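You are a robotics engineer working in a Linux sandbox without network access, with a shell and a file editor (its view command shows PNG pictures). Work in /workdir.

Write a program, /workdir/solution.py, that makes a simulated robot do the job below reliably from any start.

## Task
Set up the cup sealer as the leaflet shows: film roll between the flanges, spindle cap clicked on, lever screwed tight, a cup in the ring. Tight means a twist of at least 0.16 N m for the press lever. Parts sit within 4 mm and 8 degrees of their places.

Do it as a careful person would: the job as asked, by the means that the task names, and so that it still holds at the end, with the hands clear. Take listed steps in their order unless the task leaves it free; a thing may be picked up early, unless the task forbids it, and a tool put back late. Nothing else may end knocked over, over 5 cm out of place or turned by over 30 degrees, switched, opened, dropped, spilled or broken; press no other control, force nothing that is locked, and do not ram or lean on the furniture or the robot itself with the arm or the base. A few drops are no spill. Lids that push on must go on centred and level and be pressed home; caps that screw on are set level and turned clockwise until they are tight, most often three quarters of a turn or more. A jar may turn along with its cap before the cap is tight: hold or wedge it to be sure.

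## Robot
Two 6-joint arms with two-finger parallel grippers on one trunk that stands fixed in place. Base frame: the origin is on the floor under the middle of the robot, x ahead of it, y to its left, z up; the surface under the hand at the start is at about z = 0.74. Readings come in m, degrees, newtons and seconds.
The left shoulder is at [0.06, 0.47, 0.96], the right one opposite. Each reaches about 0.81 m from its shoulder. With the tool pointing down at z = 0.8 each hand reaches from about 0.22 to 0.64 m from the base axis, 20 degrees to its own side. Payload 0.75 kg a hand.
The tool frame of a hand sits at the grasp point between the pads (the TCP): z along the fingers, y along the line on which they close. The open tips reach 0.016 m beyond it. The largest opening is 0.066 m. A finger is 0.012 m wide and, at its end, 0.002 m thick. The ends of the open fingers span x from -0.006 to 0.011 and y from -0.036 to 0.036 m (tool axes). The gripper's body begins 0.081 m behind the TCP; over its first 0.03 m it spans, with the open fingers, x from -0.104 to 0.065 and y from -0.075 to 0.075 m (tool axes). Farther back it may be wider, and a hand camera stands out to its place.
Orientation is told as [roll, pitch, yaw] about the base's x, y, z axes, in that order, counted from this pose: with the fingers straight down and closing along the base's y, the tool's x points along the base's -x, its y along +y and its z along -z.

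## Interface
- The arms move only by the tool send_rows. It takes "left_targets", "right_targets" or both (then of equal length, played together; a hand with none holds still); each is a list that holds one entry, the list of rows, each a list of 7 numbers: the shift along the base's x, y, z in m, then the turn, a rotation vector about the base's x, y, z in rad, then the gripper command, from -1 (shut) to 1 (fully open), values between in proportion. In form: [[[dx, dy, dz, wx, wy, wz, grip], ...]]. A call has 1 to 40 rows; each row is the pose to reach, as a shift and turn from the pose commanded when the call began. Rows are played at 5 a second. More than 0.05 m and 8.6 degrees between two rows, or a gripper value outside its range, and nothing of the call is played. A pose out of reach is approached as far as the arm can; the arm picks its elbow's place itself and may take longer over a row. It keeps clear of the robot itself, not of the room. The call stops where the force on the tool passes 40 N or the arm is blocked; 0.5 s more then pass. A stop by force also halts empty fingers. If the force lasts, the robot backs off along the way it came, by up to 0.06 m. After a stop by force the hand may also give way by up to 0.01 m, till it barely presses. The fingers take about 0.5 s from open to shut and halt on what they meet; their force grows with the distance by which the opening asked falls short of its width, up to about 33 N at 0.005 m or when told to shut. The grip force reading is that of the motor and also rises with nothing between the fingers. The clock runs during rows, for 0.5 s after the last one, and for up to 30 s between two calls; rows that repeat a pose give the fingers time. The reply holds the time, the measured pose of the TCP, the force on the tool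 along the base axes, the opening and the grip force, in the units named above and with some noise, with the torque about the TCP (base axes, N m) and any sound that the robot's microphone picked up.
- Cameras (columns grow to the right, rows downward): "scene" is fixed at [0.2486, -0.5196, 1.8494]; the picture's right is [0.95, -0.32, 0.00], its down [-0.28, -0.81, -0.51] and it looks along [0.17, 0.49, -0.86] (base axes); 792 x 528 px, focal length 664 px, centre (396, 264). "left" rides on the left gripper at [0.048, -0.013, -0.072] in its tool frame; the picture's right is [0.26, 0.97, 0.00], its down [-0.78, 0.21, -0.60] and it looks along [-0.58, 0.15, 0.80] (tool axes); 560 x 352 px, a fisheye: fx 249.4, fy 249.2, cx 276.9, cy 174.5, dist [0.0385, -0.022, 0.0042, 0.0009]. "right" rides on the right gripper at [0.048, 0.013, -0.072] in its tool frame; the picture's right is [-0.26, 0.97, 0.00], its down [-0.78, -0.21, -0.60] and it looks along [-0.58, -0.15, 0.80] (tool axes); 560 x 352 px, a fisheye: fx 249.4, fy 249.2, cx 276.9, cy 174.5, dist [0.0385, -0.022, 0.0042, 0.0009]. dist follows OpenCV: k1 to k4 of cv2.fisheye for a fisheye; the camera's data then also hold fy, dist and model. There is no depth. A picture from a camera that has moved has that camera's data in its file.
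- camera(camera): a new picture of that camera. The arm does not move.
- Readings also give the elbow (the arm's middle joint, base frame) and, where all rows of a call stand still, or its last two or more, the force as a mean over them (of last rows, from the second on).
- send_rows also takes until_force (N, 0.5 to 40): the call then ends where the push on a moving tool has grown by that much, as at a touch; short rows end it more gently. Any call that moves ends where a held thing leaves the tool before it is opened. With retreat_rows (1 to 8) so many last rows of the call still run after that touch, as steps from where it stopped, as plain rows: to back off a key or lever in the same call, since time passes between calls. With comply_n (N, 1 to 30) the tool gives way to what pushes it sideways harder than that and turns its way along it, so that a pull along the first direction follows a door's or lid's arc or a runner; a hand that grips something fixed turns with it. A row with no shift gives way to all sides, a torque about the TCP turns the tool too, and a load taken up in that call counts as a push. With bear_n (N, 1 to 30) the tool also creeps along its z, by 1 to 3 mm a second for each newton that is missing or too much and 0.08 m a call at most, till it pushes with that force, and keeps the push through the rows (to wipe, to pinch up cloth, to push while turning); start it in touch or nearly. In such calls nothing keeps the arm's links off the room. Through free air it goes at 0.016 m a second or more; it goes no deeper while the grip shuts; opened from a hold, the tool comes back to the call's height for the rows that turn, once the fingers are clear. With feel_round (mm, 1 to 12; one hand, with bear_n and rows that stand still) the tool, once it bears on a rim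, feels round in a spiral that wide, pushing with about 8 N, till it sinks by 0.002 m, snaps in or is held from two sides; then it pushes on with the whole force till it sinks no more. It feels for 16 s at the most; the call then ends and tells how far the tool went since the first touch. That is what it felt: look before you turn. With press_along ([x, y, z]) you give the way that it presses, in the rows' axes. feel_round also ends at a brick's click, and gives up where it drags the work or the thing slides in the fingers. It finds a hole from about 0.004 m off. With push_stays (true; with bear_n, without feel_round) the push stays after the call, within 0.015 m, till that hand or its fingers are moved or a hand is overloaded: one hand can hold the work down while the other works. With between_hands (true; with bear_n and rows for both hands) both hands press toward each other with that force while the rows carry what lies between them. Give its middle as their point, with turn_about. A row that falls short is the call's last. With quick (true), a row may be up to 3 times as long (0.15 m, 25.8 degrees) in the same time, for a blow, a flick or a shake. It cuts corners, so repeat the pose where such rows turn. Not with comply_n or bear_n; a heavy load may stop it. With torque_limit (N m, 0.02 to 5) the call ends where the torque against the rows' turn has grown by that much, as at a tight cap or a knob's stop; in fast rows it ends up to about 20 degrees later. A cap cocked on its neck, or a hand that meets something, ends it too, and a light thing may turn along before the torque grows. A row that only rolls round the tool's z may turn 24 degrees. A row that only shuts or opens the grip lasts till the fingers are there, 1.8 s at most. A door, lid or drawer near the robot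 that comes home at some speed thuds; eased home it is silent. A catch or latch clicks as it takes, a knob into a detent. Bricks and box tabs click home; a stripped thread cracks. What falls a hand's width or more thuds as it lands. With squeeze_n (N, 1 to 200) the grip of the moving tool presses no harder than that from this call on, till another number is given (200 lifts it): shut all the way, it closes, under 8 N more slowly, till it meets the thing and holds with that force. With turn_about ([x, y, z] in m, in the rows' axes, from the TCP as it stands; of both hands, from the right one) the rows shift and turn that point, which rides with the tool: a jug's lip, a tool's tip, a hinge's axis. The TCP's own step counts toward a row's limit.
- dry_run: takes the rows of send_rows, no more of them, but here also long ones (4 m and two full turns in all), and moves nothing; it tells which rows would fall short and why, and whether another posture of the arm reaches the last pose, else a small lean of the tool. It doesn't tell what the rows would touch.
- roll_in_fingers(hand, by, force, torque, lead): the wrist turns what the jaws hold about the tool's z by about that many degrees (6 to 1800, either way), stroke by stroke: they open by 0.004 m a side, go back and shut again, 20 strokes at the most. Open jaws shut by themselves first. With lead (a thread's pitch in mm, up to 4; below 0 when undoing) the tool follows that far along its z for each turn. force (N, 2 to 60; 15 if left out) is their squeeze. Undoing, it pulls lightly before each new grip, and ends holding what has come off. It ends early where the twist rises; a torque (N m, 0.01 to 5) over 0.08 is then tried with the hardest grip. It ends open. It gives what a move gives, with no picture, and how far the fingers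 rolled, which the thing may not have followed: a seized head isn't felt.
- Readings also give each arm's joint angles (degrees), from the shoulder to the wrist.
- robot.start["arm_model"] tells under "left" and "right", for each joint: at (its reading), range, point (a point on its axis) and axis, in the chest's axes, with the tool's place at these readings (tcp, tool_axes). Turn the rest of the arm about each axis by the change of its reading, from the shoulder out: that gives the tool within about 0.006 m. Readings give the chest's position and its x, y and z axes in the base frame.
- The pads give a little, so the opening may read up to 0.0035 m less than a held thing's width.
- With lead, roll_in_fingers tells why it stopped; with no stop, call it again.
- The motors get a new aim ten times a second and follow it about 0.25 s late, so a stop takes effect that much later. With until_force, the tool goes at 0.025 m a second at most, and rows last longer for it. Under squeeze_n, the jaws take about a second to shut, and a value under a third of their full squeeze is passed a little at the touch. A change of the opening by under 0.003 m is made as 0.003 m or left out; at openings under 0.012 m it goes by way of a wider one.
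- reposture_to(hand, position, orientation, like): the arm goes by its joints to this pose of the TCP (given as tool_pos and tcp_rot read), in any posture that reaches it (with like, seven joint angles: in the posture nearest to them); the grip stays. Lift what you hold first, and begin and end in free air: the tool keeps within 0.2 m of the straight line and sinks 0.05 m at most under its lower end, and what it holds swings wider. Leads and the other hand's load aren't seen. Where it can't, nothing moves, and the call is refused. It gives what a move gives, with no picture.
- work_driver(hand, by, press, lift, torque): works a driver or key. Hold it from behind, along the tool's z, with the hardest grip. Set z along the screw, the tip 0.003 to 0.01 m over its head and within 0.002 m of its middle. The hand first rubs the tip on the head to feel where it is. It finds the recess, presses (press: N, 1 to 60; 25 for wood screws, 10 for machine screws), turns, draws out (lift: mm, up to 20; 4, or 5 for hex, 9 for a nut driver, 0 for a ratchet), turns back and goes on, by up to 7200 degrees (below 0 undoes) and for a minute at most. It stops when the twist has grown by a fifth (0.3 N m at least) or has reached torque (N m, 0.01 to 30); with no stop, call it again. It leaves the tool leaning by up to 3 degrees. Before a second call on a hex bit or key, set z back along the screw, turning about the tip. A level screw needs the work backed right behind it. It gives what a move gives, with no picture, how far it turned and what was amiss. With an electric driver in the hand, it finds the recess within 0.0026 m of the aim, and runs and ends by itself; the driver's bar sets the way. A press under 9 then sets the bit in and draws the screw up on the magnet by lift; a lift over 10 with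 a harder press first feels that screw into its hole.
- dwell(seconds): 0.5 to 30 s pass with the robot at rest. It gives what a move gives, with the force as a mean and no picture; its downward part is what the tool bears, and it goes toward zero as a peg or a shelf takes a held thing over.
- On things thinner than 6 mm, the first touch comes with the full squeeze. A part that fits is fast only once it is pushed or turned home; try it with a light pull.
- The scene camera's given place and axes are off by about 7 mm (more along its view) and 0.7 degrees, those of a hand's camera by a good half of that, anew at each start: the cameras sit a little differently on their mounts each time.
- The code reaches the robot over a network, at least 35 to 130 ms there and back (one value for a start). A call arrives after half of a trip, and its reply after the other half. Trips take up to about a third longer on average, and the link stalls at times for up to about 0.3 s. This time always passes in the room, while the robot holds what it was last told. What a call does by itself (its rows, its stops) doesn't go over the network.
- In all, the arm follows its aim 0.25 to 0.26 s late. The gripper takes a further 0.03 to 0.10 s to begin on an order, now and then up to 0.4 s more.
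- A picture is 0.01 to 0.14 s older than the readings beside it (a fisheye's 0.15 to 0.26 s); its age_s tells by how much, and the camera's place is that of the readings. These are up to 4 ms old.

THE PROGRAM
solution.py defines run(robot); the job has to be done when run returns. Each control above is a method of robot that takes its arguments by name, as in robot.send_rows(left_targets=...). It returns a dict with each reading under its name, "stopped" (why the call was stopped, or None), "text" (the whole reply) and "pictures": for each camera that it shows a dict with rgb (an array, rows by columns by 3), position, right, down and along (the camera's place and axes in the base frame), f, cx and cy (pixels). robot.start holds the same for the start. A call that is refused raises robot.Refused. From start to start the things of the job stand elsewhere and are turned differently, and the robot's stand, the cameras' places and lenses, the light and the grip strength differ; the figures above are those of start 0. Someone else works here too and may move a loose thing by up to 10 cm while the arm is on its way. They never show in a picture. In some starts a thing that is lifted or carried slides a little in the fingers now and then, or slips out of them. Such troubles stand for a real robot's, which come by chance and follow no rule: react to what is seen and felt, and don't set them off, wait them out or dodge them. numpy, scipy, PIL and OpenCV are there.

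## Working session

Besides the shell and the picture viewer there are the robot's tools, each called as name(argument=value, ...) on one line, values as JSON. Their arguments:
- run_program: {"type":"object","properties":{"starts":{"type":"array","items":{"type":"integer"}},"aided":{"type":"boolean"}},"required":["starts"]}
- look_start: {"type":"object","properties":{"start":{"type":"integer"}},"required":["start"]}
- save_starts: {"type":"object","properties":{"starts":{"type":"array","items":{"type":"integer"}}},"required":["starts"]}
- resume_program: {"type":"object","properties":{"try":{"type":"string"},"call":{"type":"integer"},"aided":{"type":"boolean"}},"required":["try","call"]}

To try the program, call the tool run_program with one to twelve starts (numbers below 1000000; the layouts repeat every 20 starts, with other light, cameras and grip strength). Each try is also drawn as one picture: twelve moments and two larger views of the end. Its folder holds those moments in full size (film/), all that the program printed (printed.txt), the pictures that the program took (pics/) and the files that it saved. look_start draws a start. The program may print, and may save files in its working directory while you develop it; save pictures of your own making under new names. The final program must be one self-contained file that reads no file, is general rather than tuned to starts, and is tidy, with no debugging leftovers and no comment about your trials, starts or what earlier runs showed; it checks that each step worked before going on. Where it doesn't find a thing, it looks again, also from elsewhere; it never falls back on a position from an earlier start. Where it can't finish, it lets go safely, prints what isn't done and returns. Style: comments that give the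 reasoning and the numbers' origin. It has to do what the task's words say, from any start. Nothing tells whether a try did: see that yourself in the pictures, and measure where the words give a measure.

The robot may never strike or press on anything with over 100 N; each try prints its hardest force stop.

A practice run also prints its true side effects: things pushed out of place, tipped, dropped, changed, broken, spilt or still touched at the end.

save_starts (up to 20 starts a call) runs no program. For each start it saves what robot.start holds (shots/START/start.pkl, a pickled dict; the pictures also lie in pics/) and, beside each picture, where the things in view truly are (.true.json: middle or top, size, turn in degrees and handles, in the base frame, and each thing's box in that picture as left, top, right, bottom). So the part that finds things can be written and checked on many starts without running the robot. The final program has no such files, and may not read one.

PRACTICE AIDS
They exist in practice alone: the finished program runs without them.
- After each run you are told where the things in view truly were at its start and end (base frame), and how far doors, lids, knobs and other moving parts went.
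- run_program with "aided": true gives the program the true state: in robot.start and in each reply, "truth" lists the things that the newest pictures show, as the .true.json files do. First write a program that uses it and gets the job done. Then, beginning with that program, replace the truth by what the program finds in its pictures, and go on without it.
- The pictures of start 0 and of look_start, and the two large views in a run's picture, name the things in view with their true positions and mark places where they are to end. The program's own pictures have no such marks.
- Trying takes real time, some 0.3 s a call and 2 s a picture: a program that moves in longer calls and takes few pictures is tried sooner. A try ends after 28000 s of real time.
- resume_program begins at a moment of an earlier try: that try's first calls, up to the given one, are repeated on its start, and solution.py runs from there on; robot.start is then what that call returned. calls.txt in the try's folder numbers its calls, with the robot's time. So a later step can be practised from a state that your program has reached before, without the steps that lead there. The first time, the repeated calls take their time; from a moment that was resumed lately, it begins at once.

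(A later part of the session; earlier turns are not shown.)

```bash
cd /workdir && for d in runs/052_*; do echo "## $d"; awk '/REVIEW$/{f=1} f&&/MEASURE|REVIEWED/{print} /REVIEWED/{f=0}' $d/log.txt | cut -c8-90 | sed 's/MEASURE //' | paste -sd'|' ; done
```

```text
## runs/052_start74
inner flange short 1.8 aside 1.9 tilt 1.9|film roll short -0.7 aside 0.6 tilt 0.6|outer flange short 0.8 aside 0.7 tilt 0.2|REVIEWED left: 7 cap|roller short -0.8 aside 1.6 tilt 1.6|winder short -0.7 aside 0.8 tilt 0.2|pan short -0.7 aside 1.4 tilt 5.3|ring short 1.1 aside 3.1 tilt 0.5|cup short -0.5 aside 2.3 tilt 0.7|REVIEWED left: 1 lever
## runs/052_start80
inner flange short 1.4 aside 0.8 tilt 1.1|film roll short -0.5 aside 0.5 tilt 0.3|outer flange short 0.6 aside 0.3 tilt 0.8|REVIEWED left: 7 cap|REVIEWED left: 6 roller
## runs/052_start81
inner flange short 2.0 aside 1.4 tilt 2.1|film roll short 0.2 aside 1.9 tilt 0.2|outer flange short 0.2 aside 0.5 tilt 0.1|REVIEWED left: 7 cap|roller short 0.5 aside 1.8 tilt 1.0|winder short -0.1 aside 1.0 tilt 0.1|pan short -0.3 aside 2.2 tilt 1.9|ring short 0.3 aside 2.5 tilt 0.2|cup short -0.2 aside 0.1 tilt 0.4|REVIEWED left: 1 lever
## runs/052_start82
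inner flange short 1.3 aside 0.8 tilt 1.2|film roll short 1.3 aside 1.8 tilt 0.1|outer flange short 0.5 aside 0.9 tilt 1.0|REVIEWED left: 7 cap|roller short -0.5 aside 1.3 tilt 0.4|winder short -0.2 aside 1.2 tilt 0.3|pan short 0.3 aside 2.2 tilt 1.4|ring short 0.9 aside 1.0 tilt 1.0|cup short 0.2 aside 1.3 tilt 0.7|REVIEWED left: 1 lever
## runs/052_start83
REVIEWED left: 10 inner flange|inner flange short 1.8 aside 1.8 tilt 1.8|film roll short -0.6 aside 0.3 tilt 0.2|outer flange short 0.8 aside 0.7 tilt 1.2|REVIEWED left: 7 cap|roller short 0.2 aside 1.4 tilt 0.0|winder short 0.1 aside 0.1 tilt 0.0|pan short -0.8 aside 2.4 tilt 1.5|ring short 0.2 aside 1.4 tilt 0.8|cup short 0.3 aside 1.4 tilt 0.5|REVIEWED left: 1 lever
## runs/052_start84
inner flange short 1.9 aside 1.2 tilt 1.6|film roll short -0.6 aside 0.6 tilt 0.2|outer flange short 0.5 aside 0.1 tilt 0.4|REVIEWED left: 7 cap|roller short 0.6 aside 1.4 tilt 0.2|winder short -0.2 aside 0.6 tilt 0.0|pan short -0.1 aside 2.5 tilt 2.0|ring short 0.0 aside 0.7 tilt 1.1|cup short 0.2 aside 1.0 tilt 0.6|REVIEWED left: 1 lever
## runs/052_start85
inner flange short 2.0 aside 1.8 tilt 1.9|film roll short -0.7 aside 1.2 tilt 0.3|outer flange short 0.5 aside 0.3 tilt 0.2|REVIEWED left: 7 cap|roller short -7.4 aside 3.4 tilt 0.5|winder short -0.7 aside 1.1 tilt 0.2|pan short -0.5 aside 4.4 tilt 1.8|ring short 1.0 aside 1.6 tilt 1.2|cup short 0.2 aside 0.3 tilt 0.6|REVIEWED left: 1 lever
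## runs/052_start86
inner flange short 2.3 aside 1.5 tilt 2.2|film roll short 0.1 aside 0.4 tilt 0.6|outer flange short 0.5 aside 0.2 tilt 0.4|REVIEWED left: 7 cap|roller short -0.4 aside 1.1 tilt 0.4|winder short -0.1 aside 0.7 tilt 0.1|pan short 2.0 aside 0.2 tilt 2.8|ring short 1.0 aside 1.3 tilt 1.1|cup short -1.6 aside 0.4 tilt 0.7|REVIEWED left: 1 lever|roller short 0.4 aside 1.0 tilt 1.0|winder short -0.1 aside 0.4 tilt 0.1|pan short -0.1 aside 3.3 tilt 2.5|ring short 1.4 aside 2.1 tilt 0.3|cup short -0.4 aside 0.3 tilt 0.7|REVIEWED left: 1 lever
## runs/052_start87
inner flange short 2.2 aside 1.6 tilt 2.3|film roll short 0.0 aside 0.6 tilt 0.3|outer flange short 0.5 aside 0.6 tilt 0.4|REVIEWED left: 7 cap|roller short 0.4 aside 1.5 tilt 0.9|winder short -0.3 aside 1.1 tilt 0.1|pan short -0.5 aside 1.1 tilt 1.7|ring short -1.1 aside 1.9 tilt 0.7|cup short 1.3 aside 0.7 tilt 0.2|REVIEWED left: 1 lever
## runs/052_start88
inner flange short 1.9 aside 0.5 tilt 1.9|film roll short -0.4 aside 2.4 tilt 0.3|outer flange short 0.3 aside 0.4 tilt 0.6|REVIEWED left: 7 cap|roller short -3.5 aside 4.7 tilt 3.9|winder short 0.2 aside 0.7 tilt 0.1|pan short 0.6 aside 2.8 tilt 1.3|ring short 0.2 aside 2.4 tilt 0.3|cup short -0.1 aside 0.7 tilt 0.5|REVIEWED left: 1 lever
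```

```bash
cd /workdir && awk '$1>=700' runs/052_start80/log.txt | grep -v "travel" | cut -c1-220
```

```text
 704.1   fit f035 fit<measure share 0.75 agree 0.75 (0.76/67 0.75/123) z [-0.1  0.  -0.1  0.  -0.1  0.3] sealer 0.71/239 0.75/187
 704.1 MEASURE outer flange short 0.6 aside 0.3 tilt 0.8
 704.1 REVIEWED left: 7 cap
 704.1 PRINT done: cap | 
 704.1 SNAP roller call 237 wall 628 cpu 62 rss 295 MB camera 47 reposture_to 2 send_rows 446
 704.1 ===== roller
 704.1 choose roller 0.78 left 0 p [ -6.1  -3.5 -58. ] z [0.9 0.5 0. ]
 725.4   fit f036 fit<close_fit share 0.53 agree 0.53 (0.53/102) z [-0.2  0.1 -0.2 -0.3  0.1  0. ] sealer -
 725.4 choose roller 0.78 left 0 p [ -6.1  -3.5 -58. ] z [0.9 0.5 0. ]
 736.7   fit f037 fit<close_fit share 0.51 agree 0.51 (0.49/133 0.52/97) z [-0.1  0.  -0.1  0.  -0.2 -0.2] sealer - 0.72/55
 739.3   line l err [ 0.8 -0.7  0.6] F [-3.6  0.2 -0.7] q [  10.   47.   74.   21.   32. -127.]
 739.3   settle [ 0.8 -0.7  0.6]
 739.3   fit f038 fit<close_fit share 0.52 agree 0.52 (0.52/101 0.54/96 0.51/107) z [-0.3  0.2 -0.2  0.3 -0.1 -0.3] sealer - 0.72/55 0.66/40
 742.1   line l err [ 0.4 -0.8  0.4] F [-5.2  0.8  1.1] q [  11.   52.   69.   22.   33. -127.]
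 742.1   settle [ 0.4 -0.8  0.4]
 746.7   TEXT stopped in row 9 (left hand): the held thing left the tool; the commanded pose is now the measured one
 746.7 PRINT roller: the left arm was stopped: stopped in row 9 (left hand): the held thing left the tool; the commanded pose is now the measured one | send<follow<trace<line<g<pick<bring<install
 753.8   fit f039 fit<search share 0.76 agree 0.76 (0.77/101 0.76/68) z [-0.3  0.   0.   0.2 -0.4 -0.2] sealer 0.81/123 0.79/117
 753.8   fit f039 fit<search share 0.00 agree 0.00 (0.00/0 0.00/0) z [0. 0. 0. 0. 0. 0.] sealer 0.79/117 0.81/123
 753.8   fit f040 fit<search share 0.82 agree 0.82 (0.82/36 0.00/0) z [-0.   0.1  0.   1.2 -0.1 -0.4] sealer 0.81/123 0.79/117
 753.8   fit f041 fit<search share 0.74 agree 0.73 (0.75/166 0.72/67) z [-0.2  0.5 -0.   0.9 -0.1 -0.1] sealer 0.81/123 0.79/117
 753.8   fit f041 fit<search share 0.00 agree 0.00 (0.00/0 0.00/0) z [0. 0. 0. 0. 0. 0.] sealer 0.79/117 0.81/123
 753.8 FIND find_near roller False
 816.6   fit f042 fit<search share 0.77 agree 0.77 (0.76/100 0.81/56 0.78/53 0.71/32) z [ 0.3 -0.  -0.   0.2 -0.5 -0.1] sealer 0.78/320 0.75/97 - 0.75/47
 816.6   fit f043 fit<search share 0.77 agree 0.76 (0.81/84 0.73/62 0.78/48 0.71/38) z [-0.4 -0.1 -0.   0.6 -0.4 -0.5] sealer 0.75/72 0.78/320 0.75/295 0.75/47
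 816.6   fit f044 fit<search share 0.80 agree 0.79 (0.82/171 0.80/154 0.77/137 0.69/4) z [-0.   0.3  0.   0.6 -0.2 -0.1] sealer 0.75/295 0.75/72 - 0.74/312
 816.6   fit f045 fit<search share 0.80 agree 0.80 (0.81/134 0.80/104 0.79/71 0.80/70) z [-0.7  0.1 -0.   0.5 -0.5 -1.3] sealer 0.75/72 0.78/320 - 0.75/295
 816.6   fit f046 fit<search share 0.58 agree 0.58 (0.53/46 0.58/39 0.66/36 0.54/31) z [-0.2  0.5 -0.   0.2 -0.2  0.3] sealer 0.78/320 0.75/72 0.75/295 0.75/47
 816.6 FIND find_anywhere roller False
 833.0   fit f047 fit<<lambda> share 0.37 agree 0.37 (0.42/97 0.32/109) z [-0.   0.  -0.1 -1.4  0.5 -1.8] sealer 0.75/598 0.73/651
 833.0   fit f048 fit<<lambda> share 0.41 agree 0.40 (0.54/63 0.25/52) z [ 0.2 -0.  -0.1  2.   0.3 -3.2] sealer 0.75/598 0.73/651
 833.0   fit f049 fit<<lambda> share 0.33 agree 0.33 (0.42/107 0.23/103) z [-1.2  0.  -1.   0.9  0.9  0.7] sealer 0.75/598 0.73/651
 833.0   fit f050 fit<<lambda> share 0.36 agree 0.36 (0.49/78 0.24/87) z [-0.5  0.  -0.2  1.9 -2.2 -4. ] sealer 0.75/598 0.73/651
 833.0   adopt f051 4 best agree 0.40 share 0.41 colour 0.41 support 47 [413.6 103.4 880.5]
 833.0 FIND find_in_seat roller False
 871.6   fit f052 fit<<lambda> share 0.26 agree 0.26 (0.29/73 0.40/7 0.19/49 0.26/44) z [-0.  -1.   1.2  1.2 -1.1 -0.2] sealer 0.68/614 0.68/426 0.73/764 0.73/440
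 871.6   fit f053 fit<<lambda> share 0.29 agree 0.30 (0.23/78 0.29/19 0.36/42 0.33/41) z [ 0.   0.9 -1.2  1.3 -0.3  0.2] sealer 0.68/614 0.68/426 0.73/764 0.73/440
 871.6   fit f054 fit<<lambda> share 0.29 agree 0.27 (0.35/70 0.12/13 0.29/45 0.25/40) z [-0.  -0.2 -0.4  1.1 -1.8 -1.5] sealer 0.68/614 0.68/426 0.73/764 0.73/440
 871.6   fit f055 fit<<lambda> share 0.29 agree 0.30 (0.23/78 0.24/19 0.36/43 0.34/42) z [ 0.   0.8 -1.2  1.3 -0.3  0.2] sealer 0.68/614 0.68/426 0.73/764 0.73/440
 871.6   fit f056 fit<<lambda> share 0.27 agree 0.35 (0.07/67 0.00/0 0.36/44 0.75/20) z [ 0.   0.2  0.5  0.9  1.1 -0.8] sealer 0.68/614 0.68/426 0.73/764 0.73/440
 871.6   fit f057 fit<<lambda> share 0.40 agree 0.41 (0.21/37 0.21/1 0.40/39 0.75/20) z [ 0.   0.1  0.2  0.5 -0.1 -1.2] sealer 0.68/614 0.68/426 0.73/764 0.73/440
 871.6   fit f058 fit<<lambda> share 0.41 agree 0.45 (0.61/32 0.25/48 0.68/29 0.27/50) z [ 1.4  0.4  0.5 -0.5 -0.1 -1.5] sealer 0.68/614 0.68/426 0.73/764 0.73/440
 871.6   fit f059 fit<<lambda> share 0.56 agree 0.56 (0.62/22 0.45/21 0.73/22 0.38/15) z [ 0.4  0.1 -0.3  2.7 -0.1 -1.9] sealer 0.68/614 0.68/426 0.73/764 0.73/440
 871.6   fit f060 fit<<lambda> share 0.40 agree 0.45 (0.62/32 0.25/48 0.67/29 0.26/50) z [ 1.4  0.4  0.5 -0.4 -0.2 -1.5] sealer 0.68/614 0.68/426 0.73/764 0.73/440
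 871.6   fit f061 fit<<lambda> share 0.50 agree 0.50 (0.59/24 0.39/23 0.75/19 0.29/19) z [ 0.3  0.1 -0.7  2.2 -0.3 -1.7] sealer 0.68/614 0.68/426 0.73/764 0.73/440
 871.6   fit f062 fit<<lambda> share 0.38 agree 0.38 (0.31/42 0.39/67 0.40/45 0.40/58) z [-0.  -0.6 -0.3  0.6  0.3  0.6] sealer 0.68/614 0.68/426 0.73/764 0.73/440
 871.6   fit f063 fit<<lambda> share 0.39 agree 0.38 (0.25/35 0.42/53 0.49/39 0.38/50) z [-0.  -0.3 -0.   1.6  0.1  0.3] sealer 0.68/614 0.68/426 0.73/764 0.73/440
 871.6   adopt f064 12 best agree 0.56 share 0.56 colour 0.50 support 45 [554.   98.7 977.1]
 871.6 FIND find_on_sealer roller False
 871.6 PRINT roller: the roller can't be found | locate<install
 886.9   fit f065 fit<search share 0.79 agree 0.80 (0.77/98 0.82/68) z [ 0.  -0.   0.   0.1 -0.5 -0.3] sealer 0.79/66 0.79/141
 886.9   fit f066 fit<search share 0.76 agree 0.76 (0.76/23 0.00/0) z [ 0.   0.2 -0.2  0.3 -0.1 -0.1] sealer 0.79/141 0.79/66
 886.9   fit f067 fit<search share 0.80 agree 0.80 (0.80/101 0.00/0) z [-0.2  0.2  0.   0.9 -0.  -0.2] sealer 0.79/141 0.79/66
 886.9   fit f068 fit<search share 0.78 agree 0.74 (0.79/164 0.68/26) z [-0.1  0.4 -0.   0.7 -0.   0.1] sealer 0.79/141 0.79/66
 886.9   fit f068 fit<search share 0.00 agree 0.00 (0.00/0 0.00/0) z [0. 0. 0. 0. 0. 0.] sealer 0.79/66 0.79/141
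 886.9 FIND find_near roller False
 946.6   fit f069 fit<search share 0.76 agree 0.76 (0.76/99 0.74/81 0.81/57 0.73/44) z [ 0.5 -0.   0.   0.3 -0.4 -0.1] sealer 0.77/372 0.77/148 0.76/109 0.77/282
 946.6   fit f070 fit<search share 0.77 agree 0.77 (0.82/84 0.77/69 0.73/53 0.75/53) z [ 0.2  0.1 -0.   0.3 -0.3 -1.1] sealer 0.77/282 0.77/148 0.77/372 0.77/319
 946.6   fit f071 fit<search share 0.81 agree 0.81 (0.80/171 0.81/87 0.00/0 0.00/0) z [ 0.3  0.4  0.   0.4 -0.1 -0.1] sealer 0.77/319 0.77/282 0.76/109 0.77/148
 946.6   fit f072 fit<search share 0.80 agree 0.80 (0.80/123 0.82/105 0.79/107 0.78/29) z [-0.9 -0.1 -0.   0.6 -0.5 -1.5] sealer 0.77/282 0.77/372 0.77/148 0.76/109
 946.6   fit f073 fit<search share 0.59 agree 0.59 (0.57/37 0.62/37 0.54/33 0.72/12) z [ 0.2  0.3  0.   0.3 -0.  -0.2] sealer 0.77/282 0.77/319 0.77/372 0.77/148
 946.6 FIND find_anywhere roller False
 963.5   fit f074 fit<<lambda> share 0.39 agree 0.39 (0.43/91 0.35/102) z [ 0.  -0.   0.   1.4  1.6 -2.1] sealer 0.74/535 0.74/676
 963.5   fit f075 fit<<lambda> share 0.39 agree 0.39 (0.43/91 0.35/102) z [-0.   0.  -0.   0.6  0.6 -0.9] sealer 0.74/535 0.74/676
 963.5   fit f076 fit<<lambda> share 0.39 agree 0.39 (0.43/92 0.35/102) z [ 0.  -0.   0.   1.4  1.6 -4.7] sealer 0.74/535 0.74/676
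 963.5   fit f077 fit<<lambda> share 0.51 agree 0.54 (0.66/50 0.43/96) z [ 0.  -0.   0.   1.9  0.5  1.8] sealer 0.74/535 0.74/676
 963.5   adopt f078 4 best agree 0.54 share 0.51 colour 0.70 support 74 [411.8 105.5 926.1]
 963.5 FIND find_in_seat roller False
1000.4   fit f079 fit<<lambda> share 0.29 agree 0.31 (0.26/82 0.43/5 0.29/58 0.34/46) z [ 0.1  0.7  0.9 -0.  -1.2  2.7] sealer 0.69/610 0.69/426 0.74/773 0.72/447
1000.4   fit f080 fit<<lambda> share 0.34 agree 0.38 (0.13/48 0.00/0 0.37/40 0.76/20) z [-0.  -0.3  0.6  0.4  0.5 -0.3] sealer 0.69/610 0.69/426 0.74/773 0.72/447
1000.4   fit f081 fit<<lambda> share 0.27 agree 0.35 (0.07/68 0.00/0 0.36/42 0.73/21) z [-0.  -0.   0.7  0.7  1.1 -0.8] sealer 0.69/610 0.69/426 0.74/773 0.72/447
1000.4   fit f082 fit<<lambda> share 0.34 agree 0.38 (0.14/46 0.00/0 0.37/39 0.76/20) z [-0.  -0.3  0.6  0.4  0.5 -0.3] sealer 0.69/610 0.69/426 0.74/773 0.72/447
1000.4   fit f083 fit<<lambda> share 0.50 agree 0.45 (0.54/103 0.15/11 0.51/88 0.39/16) z [ 0.1 -0.   0.  -4.1 -0.7 -0.4] sealer 0.69/610 0.69/426 0.74/773 0.72/447
1000.4   fit f084 fit<<lambda> share 0.52 agree 0.51 (0.55/94 0.44/11 0.52/93 0.51/17) z [-1.5  0.  -0.4 -1.8  1.1  0.9] sealer 0.69/610 0.69/426 0.74/773 0.72/447
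1000.4   fit f085 fit<<lambda> share 0.37 agree 0.37 (0.30/43 0.40/70 0.40/49 0.38/60) z [-0.  -0.6 -0.3  0.4  0.2  0.7] sealer 0.69/610 0.69/426 0.74/773 0.72/447
1000.4   fit f086 fit<<lambda> share 0.39 agree 0.38 (0.32/45 0.44/72 0.38/45 0.40/56) z [-0.  -0.3 -0.2  0.2  0.1  0.2] sealer 0.69/610 0.69/426 0.74/773 0.72/447
1000.4   fit f087 fit<<lambda> share 0.38 agree 0.42 (0.60/30 0.21/46 0.65/30 0.22/49) z [ 1.6  0.5  0.9 -0.2  0.5 -1.6] sealer 0.69/610 0.69/426 0.74/773 0.72/447
1000.4   fit f088 fit<<lambda> share 0.57 agree 0.57 (0.59/24 0.49/18 0.70/22 0.46/16) z [ 0.2  0.1 -1.4  2.2 -0.4 -1.7] sealer 0.69/610 0.69/426 0.74/773 0.72/447
1000.4   fit f089 fit<<lambda> share 0.38 agree 0.38 (0.32/45 0.42/70 0.37/45 0.40/56) z [-0.  -0.6 -0.4  0.6  0.2  0.6] sealer 0.69/610 0.69/426 0.74/773 0.72/447
1000.4   fit f090 fit<<lambda> share 0.38 agree 0.38 (0.31/43 0.40/68 0.38/45 0.41/56) z [-0.  -0.3 -0.2  0.2  0.1  0.2] sealer 0.69/610 0.69/426 0.74/773 0.72/447
1000.4   adopt f091 12 best agree 0.57 share 0.57 colour 0.83 support 45 [548.8  96.2 978.7]
1000.4 FIND find_on_sealer roller True [548.8  96.2 978.7] [-13.5  99.    4.1]
1000.4 REVIEW
1000.4 REVIEWED left: 6 roller
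1000.4 PRINT roller: neither hand can get hold of the roller | pick<bring<install
1044.9   fit f092 fit<<lambda> share 0.29 agree 0.30 (0.25/85 0.37/5 0.32/58 0.33/44) z [ 0.   0.3  0.8  0.1 -1.2  3.1] sealer 0.67/604 0.69/421 0.72/749 0.72/438
1044.9   fit f093 fit<<lambda> share 0.30 agree 0.36 (0.15/71 0.18/7 0.36/47 0.62/29) z [-0.  -0.3  0.6  0.5  0.2 -0.7] sealer 0.67/604 0.69/421 0.72/749 0.72/438
1044.9   fit f094 fit<<lambda> share 0.27 agree 0.35 (0.08/66 0.00/0 0.35/46 0.75/20) z [ 0.   0.4  0.3  0.7  1.3 -0.5] sealer 0.67/604 0.69/421 0.72/749 0.72/438
1044.9   fit f095 fit<<lambda> share 0.32 agree 0.38 (0.13/64 0.37/5 0.37/46 0.66/27) z [-0.  -0.   0.4  0.5  0.1 -0.9] sealer 0.67/604 0.69/421 0.72/749 0.72/438
1044.9   fit f096 fit<<lambda> share 0.26 agree 0.33 (0.12/82 0.00/0 0.29/58 0.65/24) z [ 0.5  2.2  0.3 -0.7 -0.4  1.4] sealer 0.67/604 0.69/421 0.72/749 0.72/438
1044.9   fit f097 fit<<lambda> share 0.26 agree 0.34 (0.12/81 0.43/3 0.29/58 0.66/24) z [ 0.2  1.1 -0.1 -0.3 -0.2  0.6] sealer 0.67/604 0.69/421 0.72/749 0.72/438
1044.9   fit f098 fit<<lambda> share 0.38 agree 0.42 (0.64/29 0.19/45 0.67/29 0.22/48) z [ 1.5  0.5  0.8 -0.5  0.1 -1.5] sealer 0.67/604 0.69/421 0.72/749 0.72/438
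1044.9   fit f099 fit<<lambda> share 0.56 agree 0.56 (0.62/24 0.52/13 0.64/22 0.28/11) z [ 0.2  0.1 -1.5  2.2 -0.4 -1.7] sealer 0.67/604 0.69/421 0.72/749 0.72/438
1044.9   fit f100 fit<<lambda> share 0.37 agree 0.42 (0.62/29 0.18/49 0.65/31 0.23/52) z [ 1.4  0.5  0.5 -0.  -0.6 -1.3] sealer 0.67/604 0.69/421 0.72/749 0.72/438
1044.9   fit f101 fit<<lambda> share 0.58 agree 0.58 (0.60/29 0.53/20 0.64/25 0.50/18) z [ 0.2  0.1 -1.6  2.7 -0.8 -1.8] sealer 0.67/604 0.69/421 0.72/749 0.72/438
1044.9   fit f102 fit<<lambda> share 0.38 agree 0.38 (0.34/44 0.38/73 0.38/47 0.40/60) z [-0.  -0.6 -0.4 -0.4  0.2  0.7] sealer 0.67/604 0.69/421 0.72/749 0.72/438
1044.9   fit f103 fit<<lambda> share 0.41 agree 0.40 (0.26/36 0.43/56 0.50/43 0.41/51) z [-0.  -0.2 -0.   1.2  0.1  0.4] sealer 0.67/604 0.69/421 0.72/749 0.72/438
1044.9   adopt f104 12 best agree 0.58 share 0.58 colour 0.83 support 53 [550.6  95.8 978. ]
1044.9 FIND find_on_sealer roller True [548.9  96.5 978.4] [-11.1  99.3   3.2]
1044.9 PRINT roller: neither hand can get hold of the roller | pick<bring<install
1089.1   fit f105 fit<<lambda> share 0.27 agree 0.35 (0.08/67 0.00/0 0.35/41 0.75/21) z [ 0.   0.1  0.7  0.6  1.1 -0.8] sealer 0.68/613 0.69/422 0.72/742 0.72/453
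1089.1   fit f106 fit<<lambda> share 0.41 agree 0.41 (0.22/29 0.29/1 0.38/40 0.75/20) z [ 0.   0.1  0.2  0.4 -0.  -1.2] sealer 0.68/613 0.69/422 0.72/742 0.72/453
1089.1   fit f107 fit<<lambda> share 0.28 agree 0.35 (0.08/66 0.00/0 0.35/41 0.76/20) z [ 0.   0.   0.7  0.6  1.1 -0.8] sealer 0.68/613 0.69/422 0.72/742 0.72/453
1089.1   fit f108 fit<<lambda> share 0.41 agree 0.41 (0.23/29 0.29/1 0.36/40 0.76/20) z [ 0.   0.1  0.2  0.4 -0.1 -1.3] sealer 0.68/613 0.69/422 0.72/742 0.72/453
1089.1   fit f109 fit<<lambda> share 0.24 agree 0.31 (0.12/84 0.25/2 0.26/62 0.59/28) z [ 0.4  1.9  0.6 -0.5 -0.4  1.4] sealer 0.68/613 0.69/422 0.72/742 0.72/453
1089.1   fit f110 fit<<lambda> share 0.26 agree 0.33 (0.11/80 0.46/3 0.30/59 0.62/25) z [ 0.2  1.1 -0.1 -0.2 -0.2  0.5] sealer 0.68/613 0.69/422 0.72/742 0.72/453
1089.1   fit f111 fit<<lambda> share 0.39 agree 0.38 (0.30/43 0.40/72 0.44/49 0.39/59) z [-0.  -0.6 -0.3  0.4  0.2  0.7] sealer 0.68/613 0.69/422 0.72/742 0.72/453
1089.1   fit f112 fit<<lambda> share 0.41 agree 0.40 (0.25/36 0.43/55 0.53/41 0.39/51) z [-0.  -0.3 -0.   1.6  0.1  0.3] sealer 0.68/613 0.69/422 0.72/742 0.72/453
1089.1   fit f113 fit<<lambda> share 0.35 agree 0.39 (0.57/31 0.21/48 0.56/32 0.23/49) z [ 1.8  0.6  2.   0.   0.4 -1.2] sealer 0.68/613 0.69/422 0.72/742 0.72/453
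1089.1   fit f114 fit<<lambda> share 0.56 agree 0.56 (0.57/24 0.50/18 0.71/18 0.42/15) z [ 0.1  0.  -1.7  2.7 -0.4 -1.8] sealer 0.68/613 0.69/422 0.72/742 0.72/453
1089.1   fit f115 fit<<lambda> share 0.38 agree 0.38 (0.30/42 0.40/72 0.43/50 0.39/60) z [-0.  -0.5 -0.3 -0.6  0.2  0.8] sealer 0.68/613 0.69/422 0.72/742 0.72/453
1089.1   fit f116 fit<<lambda> share 0.41 agree 0.40 (0.26/36 0.43/57 0.53/43 0.39/51) z [-0.  -0.3 -0.1  1.1  0.1  0.4] sealer 0.68/613 0.69/422 0.72/742 0.72/453
1089.1   adopt f117 12 best agree 0.56 share 0.56 colour 0.83 support 41 [550.1  96.4 978.2]
1089.1 FIND find_on_sealer roller True [550.1  96.4 978.2] [-8.6 99.6  2.6]
1089.1 PRINT roller: neither hand can get hold of the roller | pick<bring<install
1133.5   fit f118 fit<<lambda> share 0.29 agree 0.36 (0.15/81 0.28/4 0.34/43 0.70/22) z [ 0.   0.2  0.6  0.5  0.6 -1.6] sealer 0.68/612 0.69/415 0.73/767 0.72/449
1133.5   fit f119 fit<<lambda> share 0.32 agree 0.37 (0.12/53 0.00/0 0.37/40 0.75/19) z [-0.  -0.3  0.6  0.3  0.6 -0.1] sealer 0.68/612 0.69/415 0.73/767 0.72/449
1133.5   fit f120 fit<<lambda> share 0.28 agree 0.35 (0.14/78 0.12/3 0.34/43 0.69/21) z [ 0.1  0.7 -0.   0.4  0.8 -1.3] sealer 0.68/612 0.69/415 0.73/767 0.72/449
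1133.5   fit f121 fit<<lambda> share 0.31 agree 0.36 (0.12/53 0.00/0 0.36/40 0.75/20) z [-0.  -0.2  0.5  0.3  0.5 -0.2] sealer 0.68/612 0.69/415 0.73/767 0.72/449
1133.5   fit f122 fit<<lambda> share 0.40 agree 0.39 (0.37/88 0.46/8 0.47/68 0.27/18) z [-1.4  0.  -0.5 -0.1 -0.6 -0.3] sealer 0.68/612 0.69/415 0.73/767 0.72/449
1133.5   fit f123 fit<<lambda> share 0.49 agree 0.48 (0.53/97 0.34/11 0.47/95 0.53/17) z [-1.4  0.  -0.5 -1.9  0.9  1.1] sealer 0.68/612 0.69/415 0.73/767 0.72/449
1133.5   fit f124 fit<<lambda> share 0.37 agree 0.42 (0.60/29 0.21/48 0.66/31 0.22/51) z [ 1.6  0.5  1.   0.4  0.5 -1.5] sealer 0.68/612 0.69/415 0.73/767 0.72/449
1133.5   fit f125 fit<<lambda> share 0.58 agree 0.58 (0.59/28 0.45/15 0.73/24 0.44/12) z [ 0.1  0.  -2.   2.3 -0.6 -1.6] sealer 0.68/612 0.69/415 0.73/767 0.72/449
1133.5   fit f126 fit<<lambda> share 0.29 agree 0.31 (0.42/55 0.18/75 0.40/43 0.24/73) z [-0.6 -0.2 -0.3 -0.2 -0.3  0.5] sealer 0.68/612 0.69/415 0.73/767 0.72/449
1133.5   fit f127 fit<<lambda> share 0.56 agree 0.56 (0.61/23 0.40/11 0.69/20 0.25/7) z [ 0.2  0.1 -1.6  2.1 -0.4 -1.7] sealer 0.68/612 0.69/415 0.73/767 0.72/449
1133.5   fit f128 fit<<lambda> share 0.40 agree 0.39 (0.32/41 0.41/69 0.41/45 0.43/56) z [-0.  -0.7 -0.4  0.6  0.2  0.6] sealer 0.68/612 0.69/415 0.73/767 0.72/449
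1133.5   fit f129 fit<<lambda> share 0.40 agree 0.39 (0.23/34 0.43/57 0.50/40 0.41/50) z [-0.  -0.2 -0.   1.6  0.1  0.4] sealer 0.68/612 0.69/415 0.73/767 0.72/449
1133.5   adopt f130 12 best agree 0.58 share 0.58 colour 0.83 support 46 [546.5  93.8 979.3]
1133.5 FIND find_on_sealer roller True [546.5  93.8 979.3] [-5.4 99.8  1.2]
1133.5 PRINT roller: neither hand can get hold of the roller | pick<bring<install
1177.3   fit f131 fit<<lambda> share 0.30 agree 0.31 (0.25/78 0.33/18 0.35/44 0.32/36) z [ 0.2  2.1 -1.   2.2 -1.8  0.4] sealer 0.69/625 0.69/418 0.73/760 0.72/453
1177.3   fit f132 fit<<lambda> share 0.32 agree 0.34 (0.24/52 0.16/12 0.43/29 0.83/6) z [ 0.1  1.1 -0.6  1.   0.2 -1.7] sealer 0.69/625 0.69/418 0.73/760 0.72/453
1177.3   fit f133 fit<<lambda> share 0.30 agree 0.31 (0.28/84 0.46/7 0.31/58 0.33/41) z [-0.  -0.   0.9  0.2 -0.1  3.2] sealer 0.69/625 0.69/418 0.73/760 0.72/453
1177.3   fit f134 fit<<lambda> share 0.30 agree 0.31 (0.26/78 0.28/17 0.35/44 0.34/37) z [ 0.1  0.8 -0.4  1.3 -0.7  0.3] sealer 0.69/625 0.69/418 0.73/760 0.72/453
1177.3   fit f135 fit<<lambda> share 0.50 agree 0.47 (0.54/104 0.37/15 0.50/88 0.40/14) z [-0.3  0.  -0.1 -4.1  0.1 -0.9] sealer 0.69/625 0.69/418 0.73/760 0.72/453
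1177.3   fit f136 fit<<lambda> share 0.52 agree 0.51 (0.55/96 0.47/12 0.50/95 0.49/16) z [-1.5  0.  -0.4 -1.8  1.1  1. ] sealer 0.69/625 0.69/418 0.73/760 0.72/453
1177.3   fit f137 fit<<lambda> share 0.40 agree 0.39 (0.33/42 0.41/69 0.40/46 0.43/58) z [-0.  -0.7 -0.4 -0.4  0.2  0.6] sealer 0.69/625 0.69/418 0.73/760 0.72/453
1177.3   fit f138 fit<<lambda> share 0.41 agree 0.40 (0.24/35 0.44/55 0.53/41 0.40/51) z [-0.  -0.3 -0.   1.2  0.1  0.4] sealer 0.69/625 0.69/418 0.73/760 0.72/453
1177.3   fit f139 fit<<lambda> share 0.39 agree 0.39 (0.33/42 0.41/69 0.40/46 0.41/58) z [-0.  -0.7 -0.4  0.6  0.2  0.6] sealer 0.69/625 0.69/418 0.73/760 0.72/453
1177.3   fit f140 fit<<lambda> share 0.41 agree 0.40 (0.25/36 0.44/57 0.51/41 0.40/51) z [-0.  -0.3 -0.1  1.5  0.1  0.3] sealer 0.69/625 0.69/418 0.73/760 0.72/453
1177.3   fit f141 fit<<lambda> share 0.38 agree 0.43 (0.62/30 0.19/46 0.66/29 0.23/49) z [ 1.5  0.5  0.7  1.1  0.3 -1.7] sealer 0.69/625 0.69/418 0.73/760 0.72/453
1177.3   fit f142 fit<<lambda> share 0.52 agree 0.52 (0.54/30 0.23/11 0.73/25 0.16/7) z [ 0.6  0.2 -0.  -0.  -0.9 -0.5] sealer 0.69/625 0.69/418 0.73/760 0.72/453
1177.3   adopt f143 12 best agree 0.52 share 0.52 colour 0.96 support 38 [522.9  91.1 987.8]
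1177.3 FIND find_on_sealer roller False
1198.9   fit f143 fit<search share 0.00 agree 0.00 (0.00/0) z [0. 0. 0. 0. 0. 0.] sealer 0.71/564
1198.9   fit f143 fit<search share 0.00 agree 0.00 (0.00/0) z [0. 0. 0. 0. 0. 0.] sealer 0.71/564
1198.9   fit f143 fit<search share 0.00 agree 0.00 (0.00/0) z [0. 0. 0. 0. 0. 0.] sealer 0.71/564
1198.9   fit f144 fit<search share 0.70 agree 0.70 (0.70/63) z [ 0.7 -0.6  0.   0.2 -0.9 -0.4] sealer 0.71/564
1198.9   fit f144 fit<search share 0.00 agree 0.00 (0.00/0) z [0. 0. 0. 0. 0. 0.] sealer 0.71/564
1198.9 FIND find_near roller False
1250.5   fit f145 fit<search share 0.77 agree 0.77 (0.78/99 0.76/92 0.82/62 0.74/44) z [ 0.4 -0.  -0.   0.1 -0.5 -0.2] sealer 0.78/332 0.73/84 0.71/100 0.76/50
1250.5   fit f146 fit<search share 0.77 agree 0.76 (0.82/85 0.75/62 0.73/47 0.73/41) z [-0.2  0.1 -0.2  0.3 -0.2 -0.9] sealer 0.77/284 0.78/332 0.76/50 0.75/376
1250.5   fit f147 fit<search share 0.81 agree 0.79 (0.82/177 0.83/115 0.75/51 0.72/16) z [-0.1  0.7  0.   0.4 -0.2 -0.8] sealer 0.75/376 0.77/284 0.73/84 0.78/332
1250.5   fit f148 fit<search share 0.80 agree 0.80 (0.81/126 0.80/103 0.80/73 0.80/57) z [-0.6 -0.1 -0.   0.4 -0.4 -1.4] sealer 0.77/284 0.78/332 0.75/376 0.73/84
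1250.5   fit f149 fit<search share 0.58 agree 0.57 (0.67/45 0.57/38 0.53/36 0.52/31) z [-0.3  0.9  0.   0.1 -0.2  0.4] sealer 0.73/84 0.78/332 0.76/50 0.75/376
1250.5   finder f150 share 0.43 colour 0.98 score 0.90
1250.5 FIND find_anywhere roller True [ 764.2 -552.7  748.8] [100.    0.2   0.5]
1250.5 choose roller 0.28 right 0 p [ -6.   -1.1 -61.5] z [0.9 0.2 0.5]
1269.2   fit f151 fit<close_fit share 0.35 agree 0.35 (0.35/86) z [-0.   0.1  0.1  0.1  0.4 -0.1] sealer -
1269.2 PRINT roller: the roller is not where it was | close_fit<pick<bring<install
1283.2   fit f151 fit<search share 0.00 agree 0.00 (0.00/0 0.00/0 0.00/0 0.00/0) z [0. 0. 0. 0. 0. 0.] sealer - - 0.74/59 -
1283.2   fit f151 fit<search share 0.00 agree 0.00 (0.00/0 0.00/0 0.00/0 0.00/0) z [0. 0. 0. 0. 0. 0.] sealer - - 0.74/59 -
1283.2   fit f151 fit<search share 0.00 agree 0.00 (0.00/0 0.00/0 0.00/0 0.00/0) z [0. 0. 0. 0. 0. 0.] sealer - - 0.74/59 -
1283.2   fit f151 fit<search share 0.00 agree 0.00 (0.00/0 0.00/0 0.00/0 0.00/0) z [0. 0. 0. 0. 0. 0.] sealer - - 0.74/59 -
1283.2   fit f151 fit<search share 0.00 agree 0.00 (0.00/0 0.00/0 0.00/0 0.00/0) z [0. 0. 0. 0. 0. 0.] sealer - - 0.74/59 -
1283.2   finder f152 share 0.43 colour 0.89 score 0.91
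1283.2 FIND find_near roller True [ 788.  -422.2  760.2] [-98.9 -14.9   1.2]
1283.2 choose roller -0.23 right 0 p [-3.8  3.2 62.9] z [ 0.5 -0.5 -0.7]
1289.6   fit f153 fit<close_fit share 0.37 agree 0.37 (0.37/92) z [-0.   0.1  0.3 -0.4 -0.4 -0.2] sealer -
1289.6 PRINT roller: the roller is not where it was | close_fit<pick<bring<install
1289.6 PRINT giving up on the roller; not done: roller, winder, pan, ring, cup, lever | install<install<run
```

View /workdir/runs/052_start80/film.png

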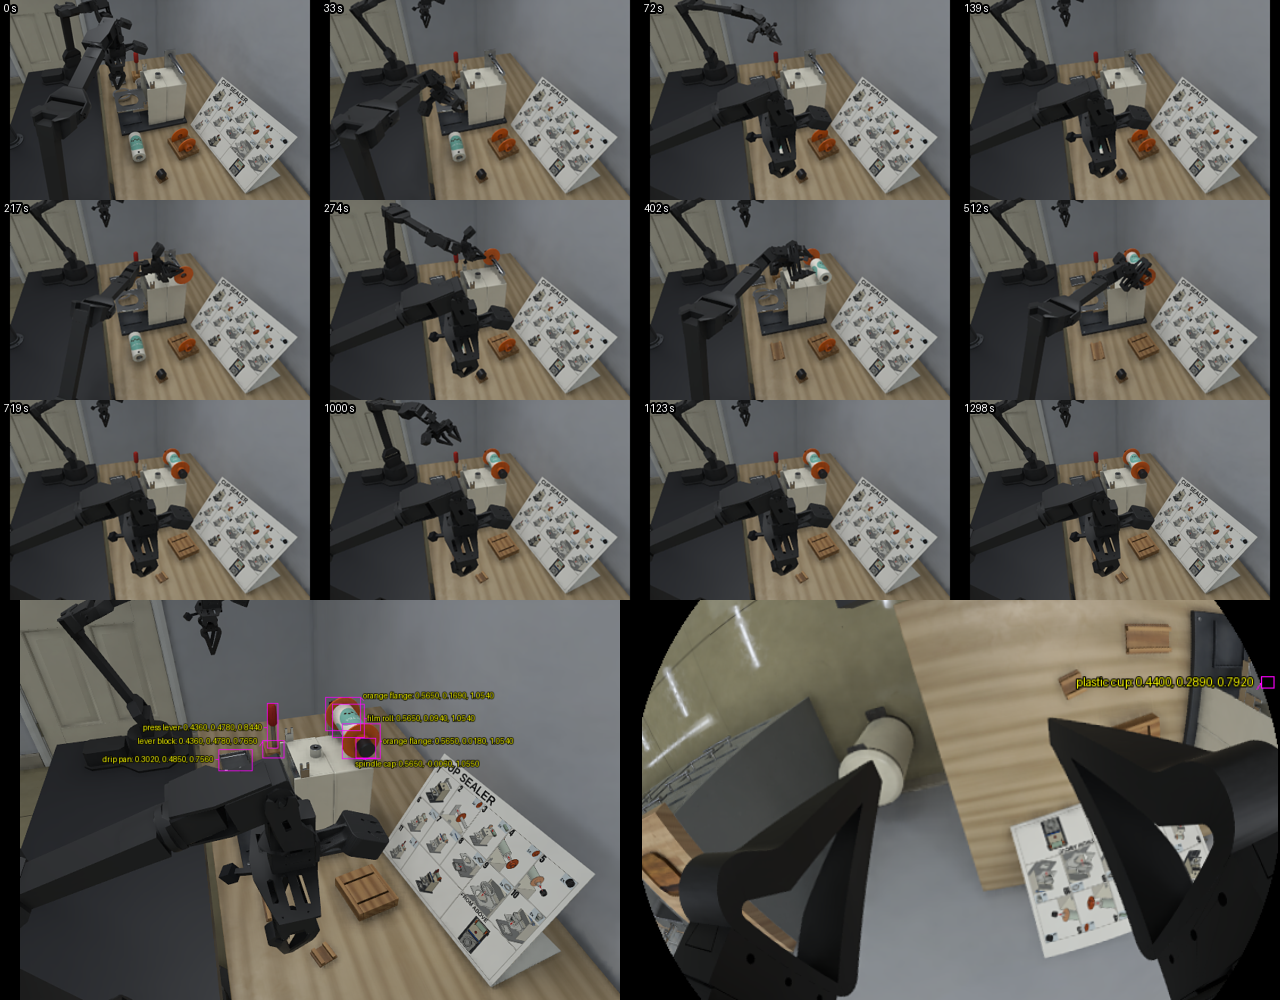

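```bash
cd /workdir && awk '$2>=735 && $2<=900' runs/052_start80/calls.txt | grep camera | head -30 | paste -sd' '; ls runs/052_start80/pics/*left.png | sed 's/.*\///' | paste -sd' '; awk '$1>=742 && $1<=790' runs/052_start80/log.txt | grep travel
```

```text
242 736.7 s camera 244 739.4 s camera 250 751.3 s camera 252 753.8 s camera 255 768.3 s camera 257 772.4 s camera 259 775.9 s camera 261 779.0 s camera 263 781.8 s camera 265 788.9 s camera 268 796.8 s camera 270 801.2 s camera 272 804.2 s camera 274 808.1 s camera 276 813.0 s camera 278 816.6 s camera 280 828.4 s camera 282 833.1 s camera 286 850.6 s camera 288 854.3 s camera 291 866.2 s camera 293 871.7 s camera 295 883.6 s camera 297 887.0 s camera
000_left.png 003_left.png 034_left.png 037_left.png 042_left.png 045_left.png 047_left.png 050_left.png 052_left.png 055_left.png 057_left.png 078_left.png 082_left.png 103_left.png 108_left.png 117_left.png 119_left.png 143_left.png 146_left.png 165_left.png 167_left.png 177_left.png 179_left.png 197_left.png 200_left.png 229_left.png 232_left.png 268_left.png 270_left.png 281_left.png 283_left.png 285_left.png 291_left.png 293_left.png 310_left.png 312_left.png 315_left.png 317_left.png 319_left.png 321_left.png 323_left.png 325_left.png 335_left.png 337_left.png 339_left.png 341_left.png 358_left.png 360_left.png 362_left.png 364_left.png 366_left.png 369_left.png 371_left.png 373_left.png 381_left.png 384_left.png 392_left.png 394_left.png 403_left.png 405_left.png 414_left.png 416_left.png 424_left.png 426_left.png 445_left.png 447_left.png 449_left.png 451_left.png 453_left.png 455_left.png
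 751.3   travel l [  24.   26.   70.  -27.   74. -122.] err [-0.   0.9 -0.1  0.2  0.4  0.1]
 753.8   travel l [  24.   33.   65.  -36.   62. -113.] err [-0.  -0.5 -0.1  0.2 -0.5 -0.1]
 762.9   travel l [ -0. -24.  96.  -0. 108.  -0.] err [ 0.1 -0.4  0.3 -0.3 -0.4 -0.3]
 768.3   travel r [38.  7. 97. 28. 66. 91.] err [ 0.2  0.3 -0.2 -0.4  0.5  0.4]
 772.4   travel r [ 34.  14.  87.   6.  51. 154.] err [-0.   0.5 -0.5  0.3  0.3 -0.2]
 775.8   travel r [ 34.  33.  64.  -4.  44. 156.] err [-0.1 -0.4  0.   0.2  0.1 -0.2]
 778.9   travel r [ 17.  28.  72.   3.  38. 151.] err [ 0.  -0.5  0.2 -0.2  0.3  0.1]
 781.8   travel r [ 19.  14.  87.   6.  51. 153.] err [ 0.1  0.  -0.   0.1 -0.2  0.1]
 788.9   travel r [ 16.   8.  96.  15. 100.  17.] err [-0.1 -0.4  0.3 -0.  -0.7  0.2]
```

```bash
cd /workdir && python3 -c "
from PIL import Image
fs=[283,285,291,293,319,321]
I=Image.new('RGB',(1680,1584))
for k,f in enumerate(fs):
    I.paste(Image.open('runs/052_start80/pics/%03d_left.png'%f).rotate(180).resize((840,528),Image.LANCZOS),(k%2*840,k//2*528))
I.save('tmp/v.png')"
```

```text
(no output)
```

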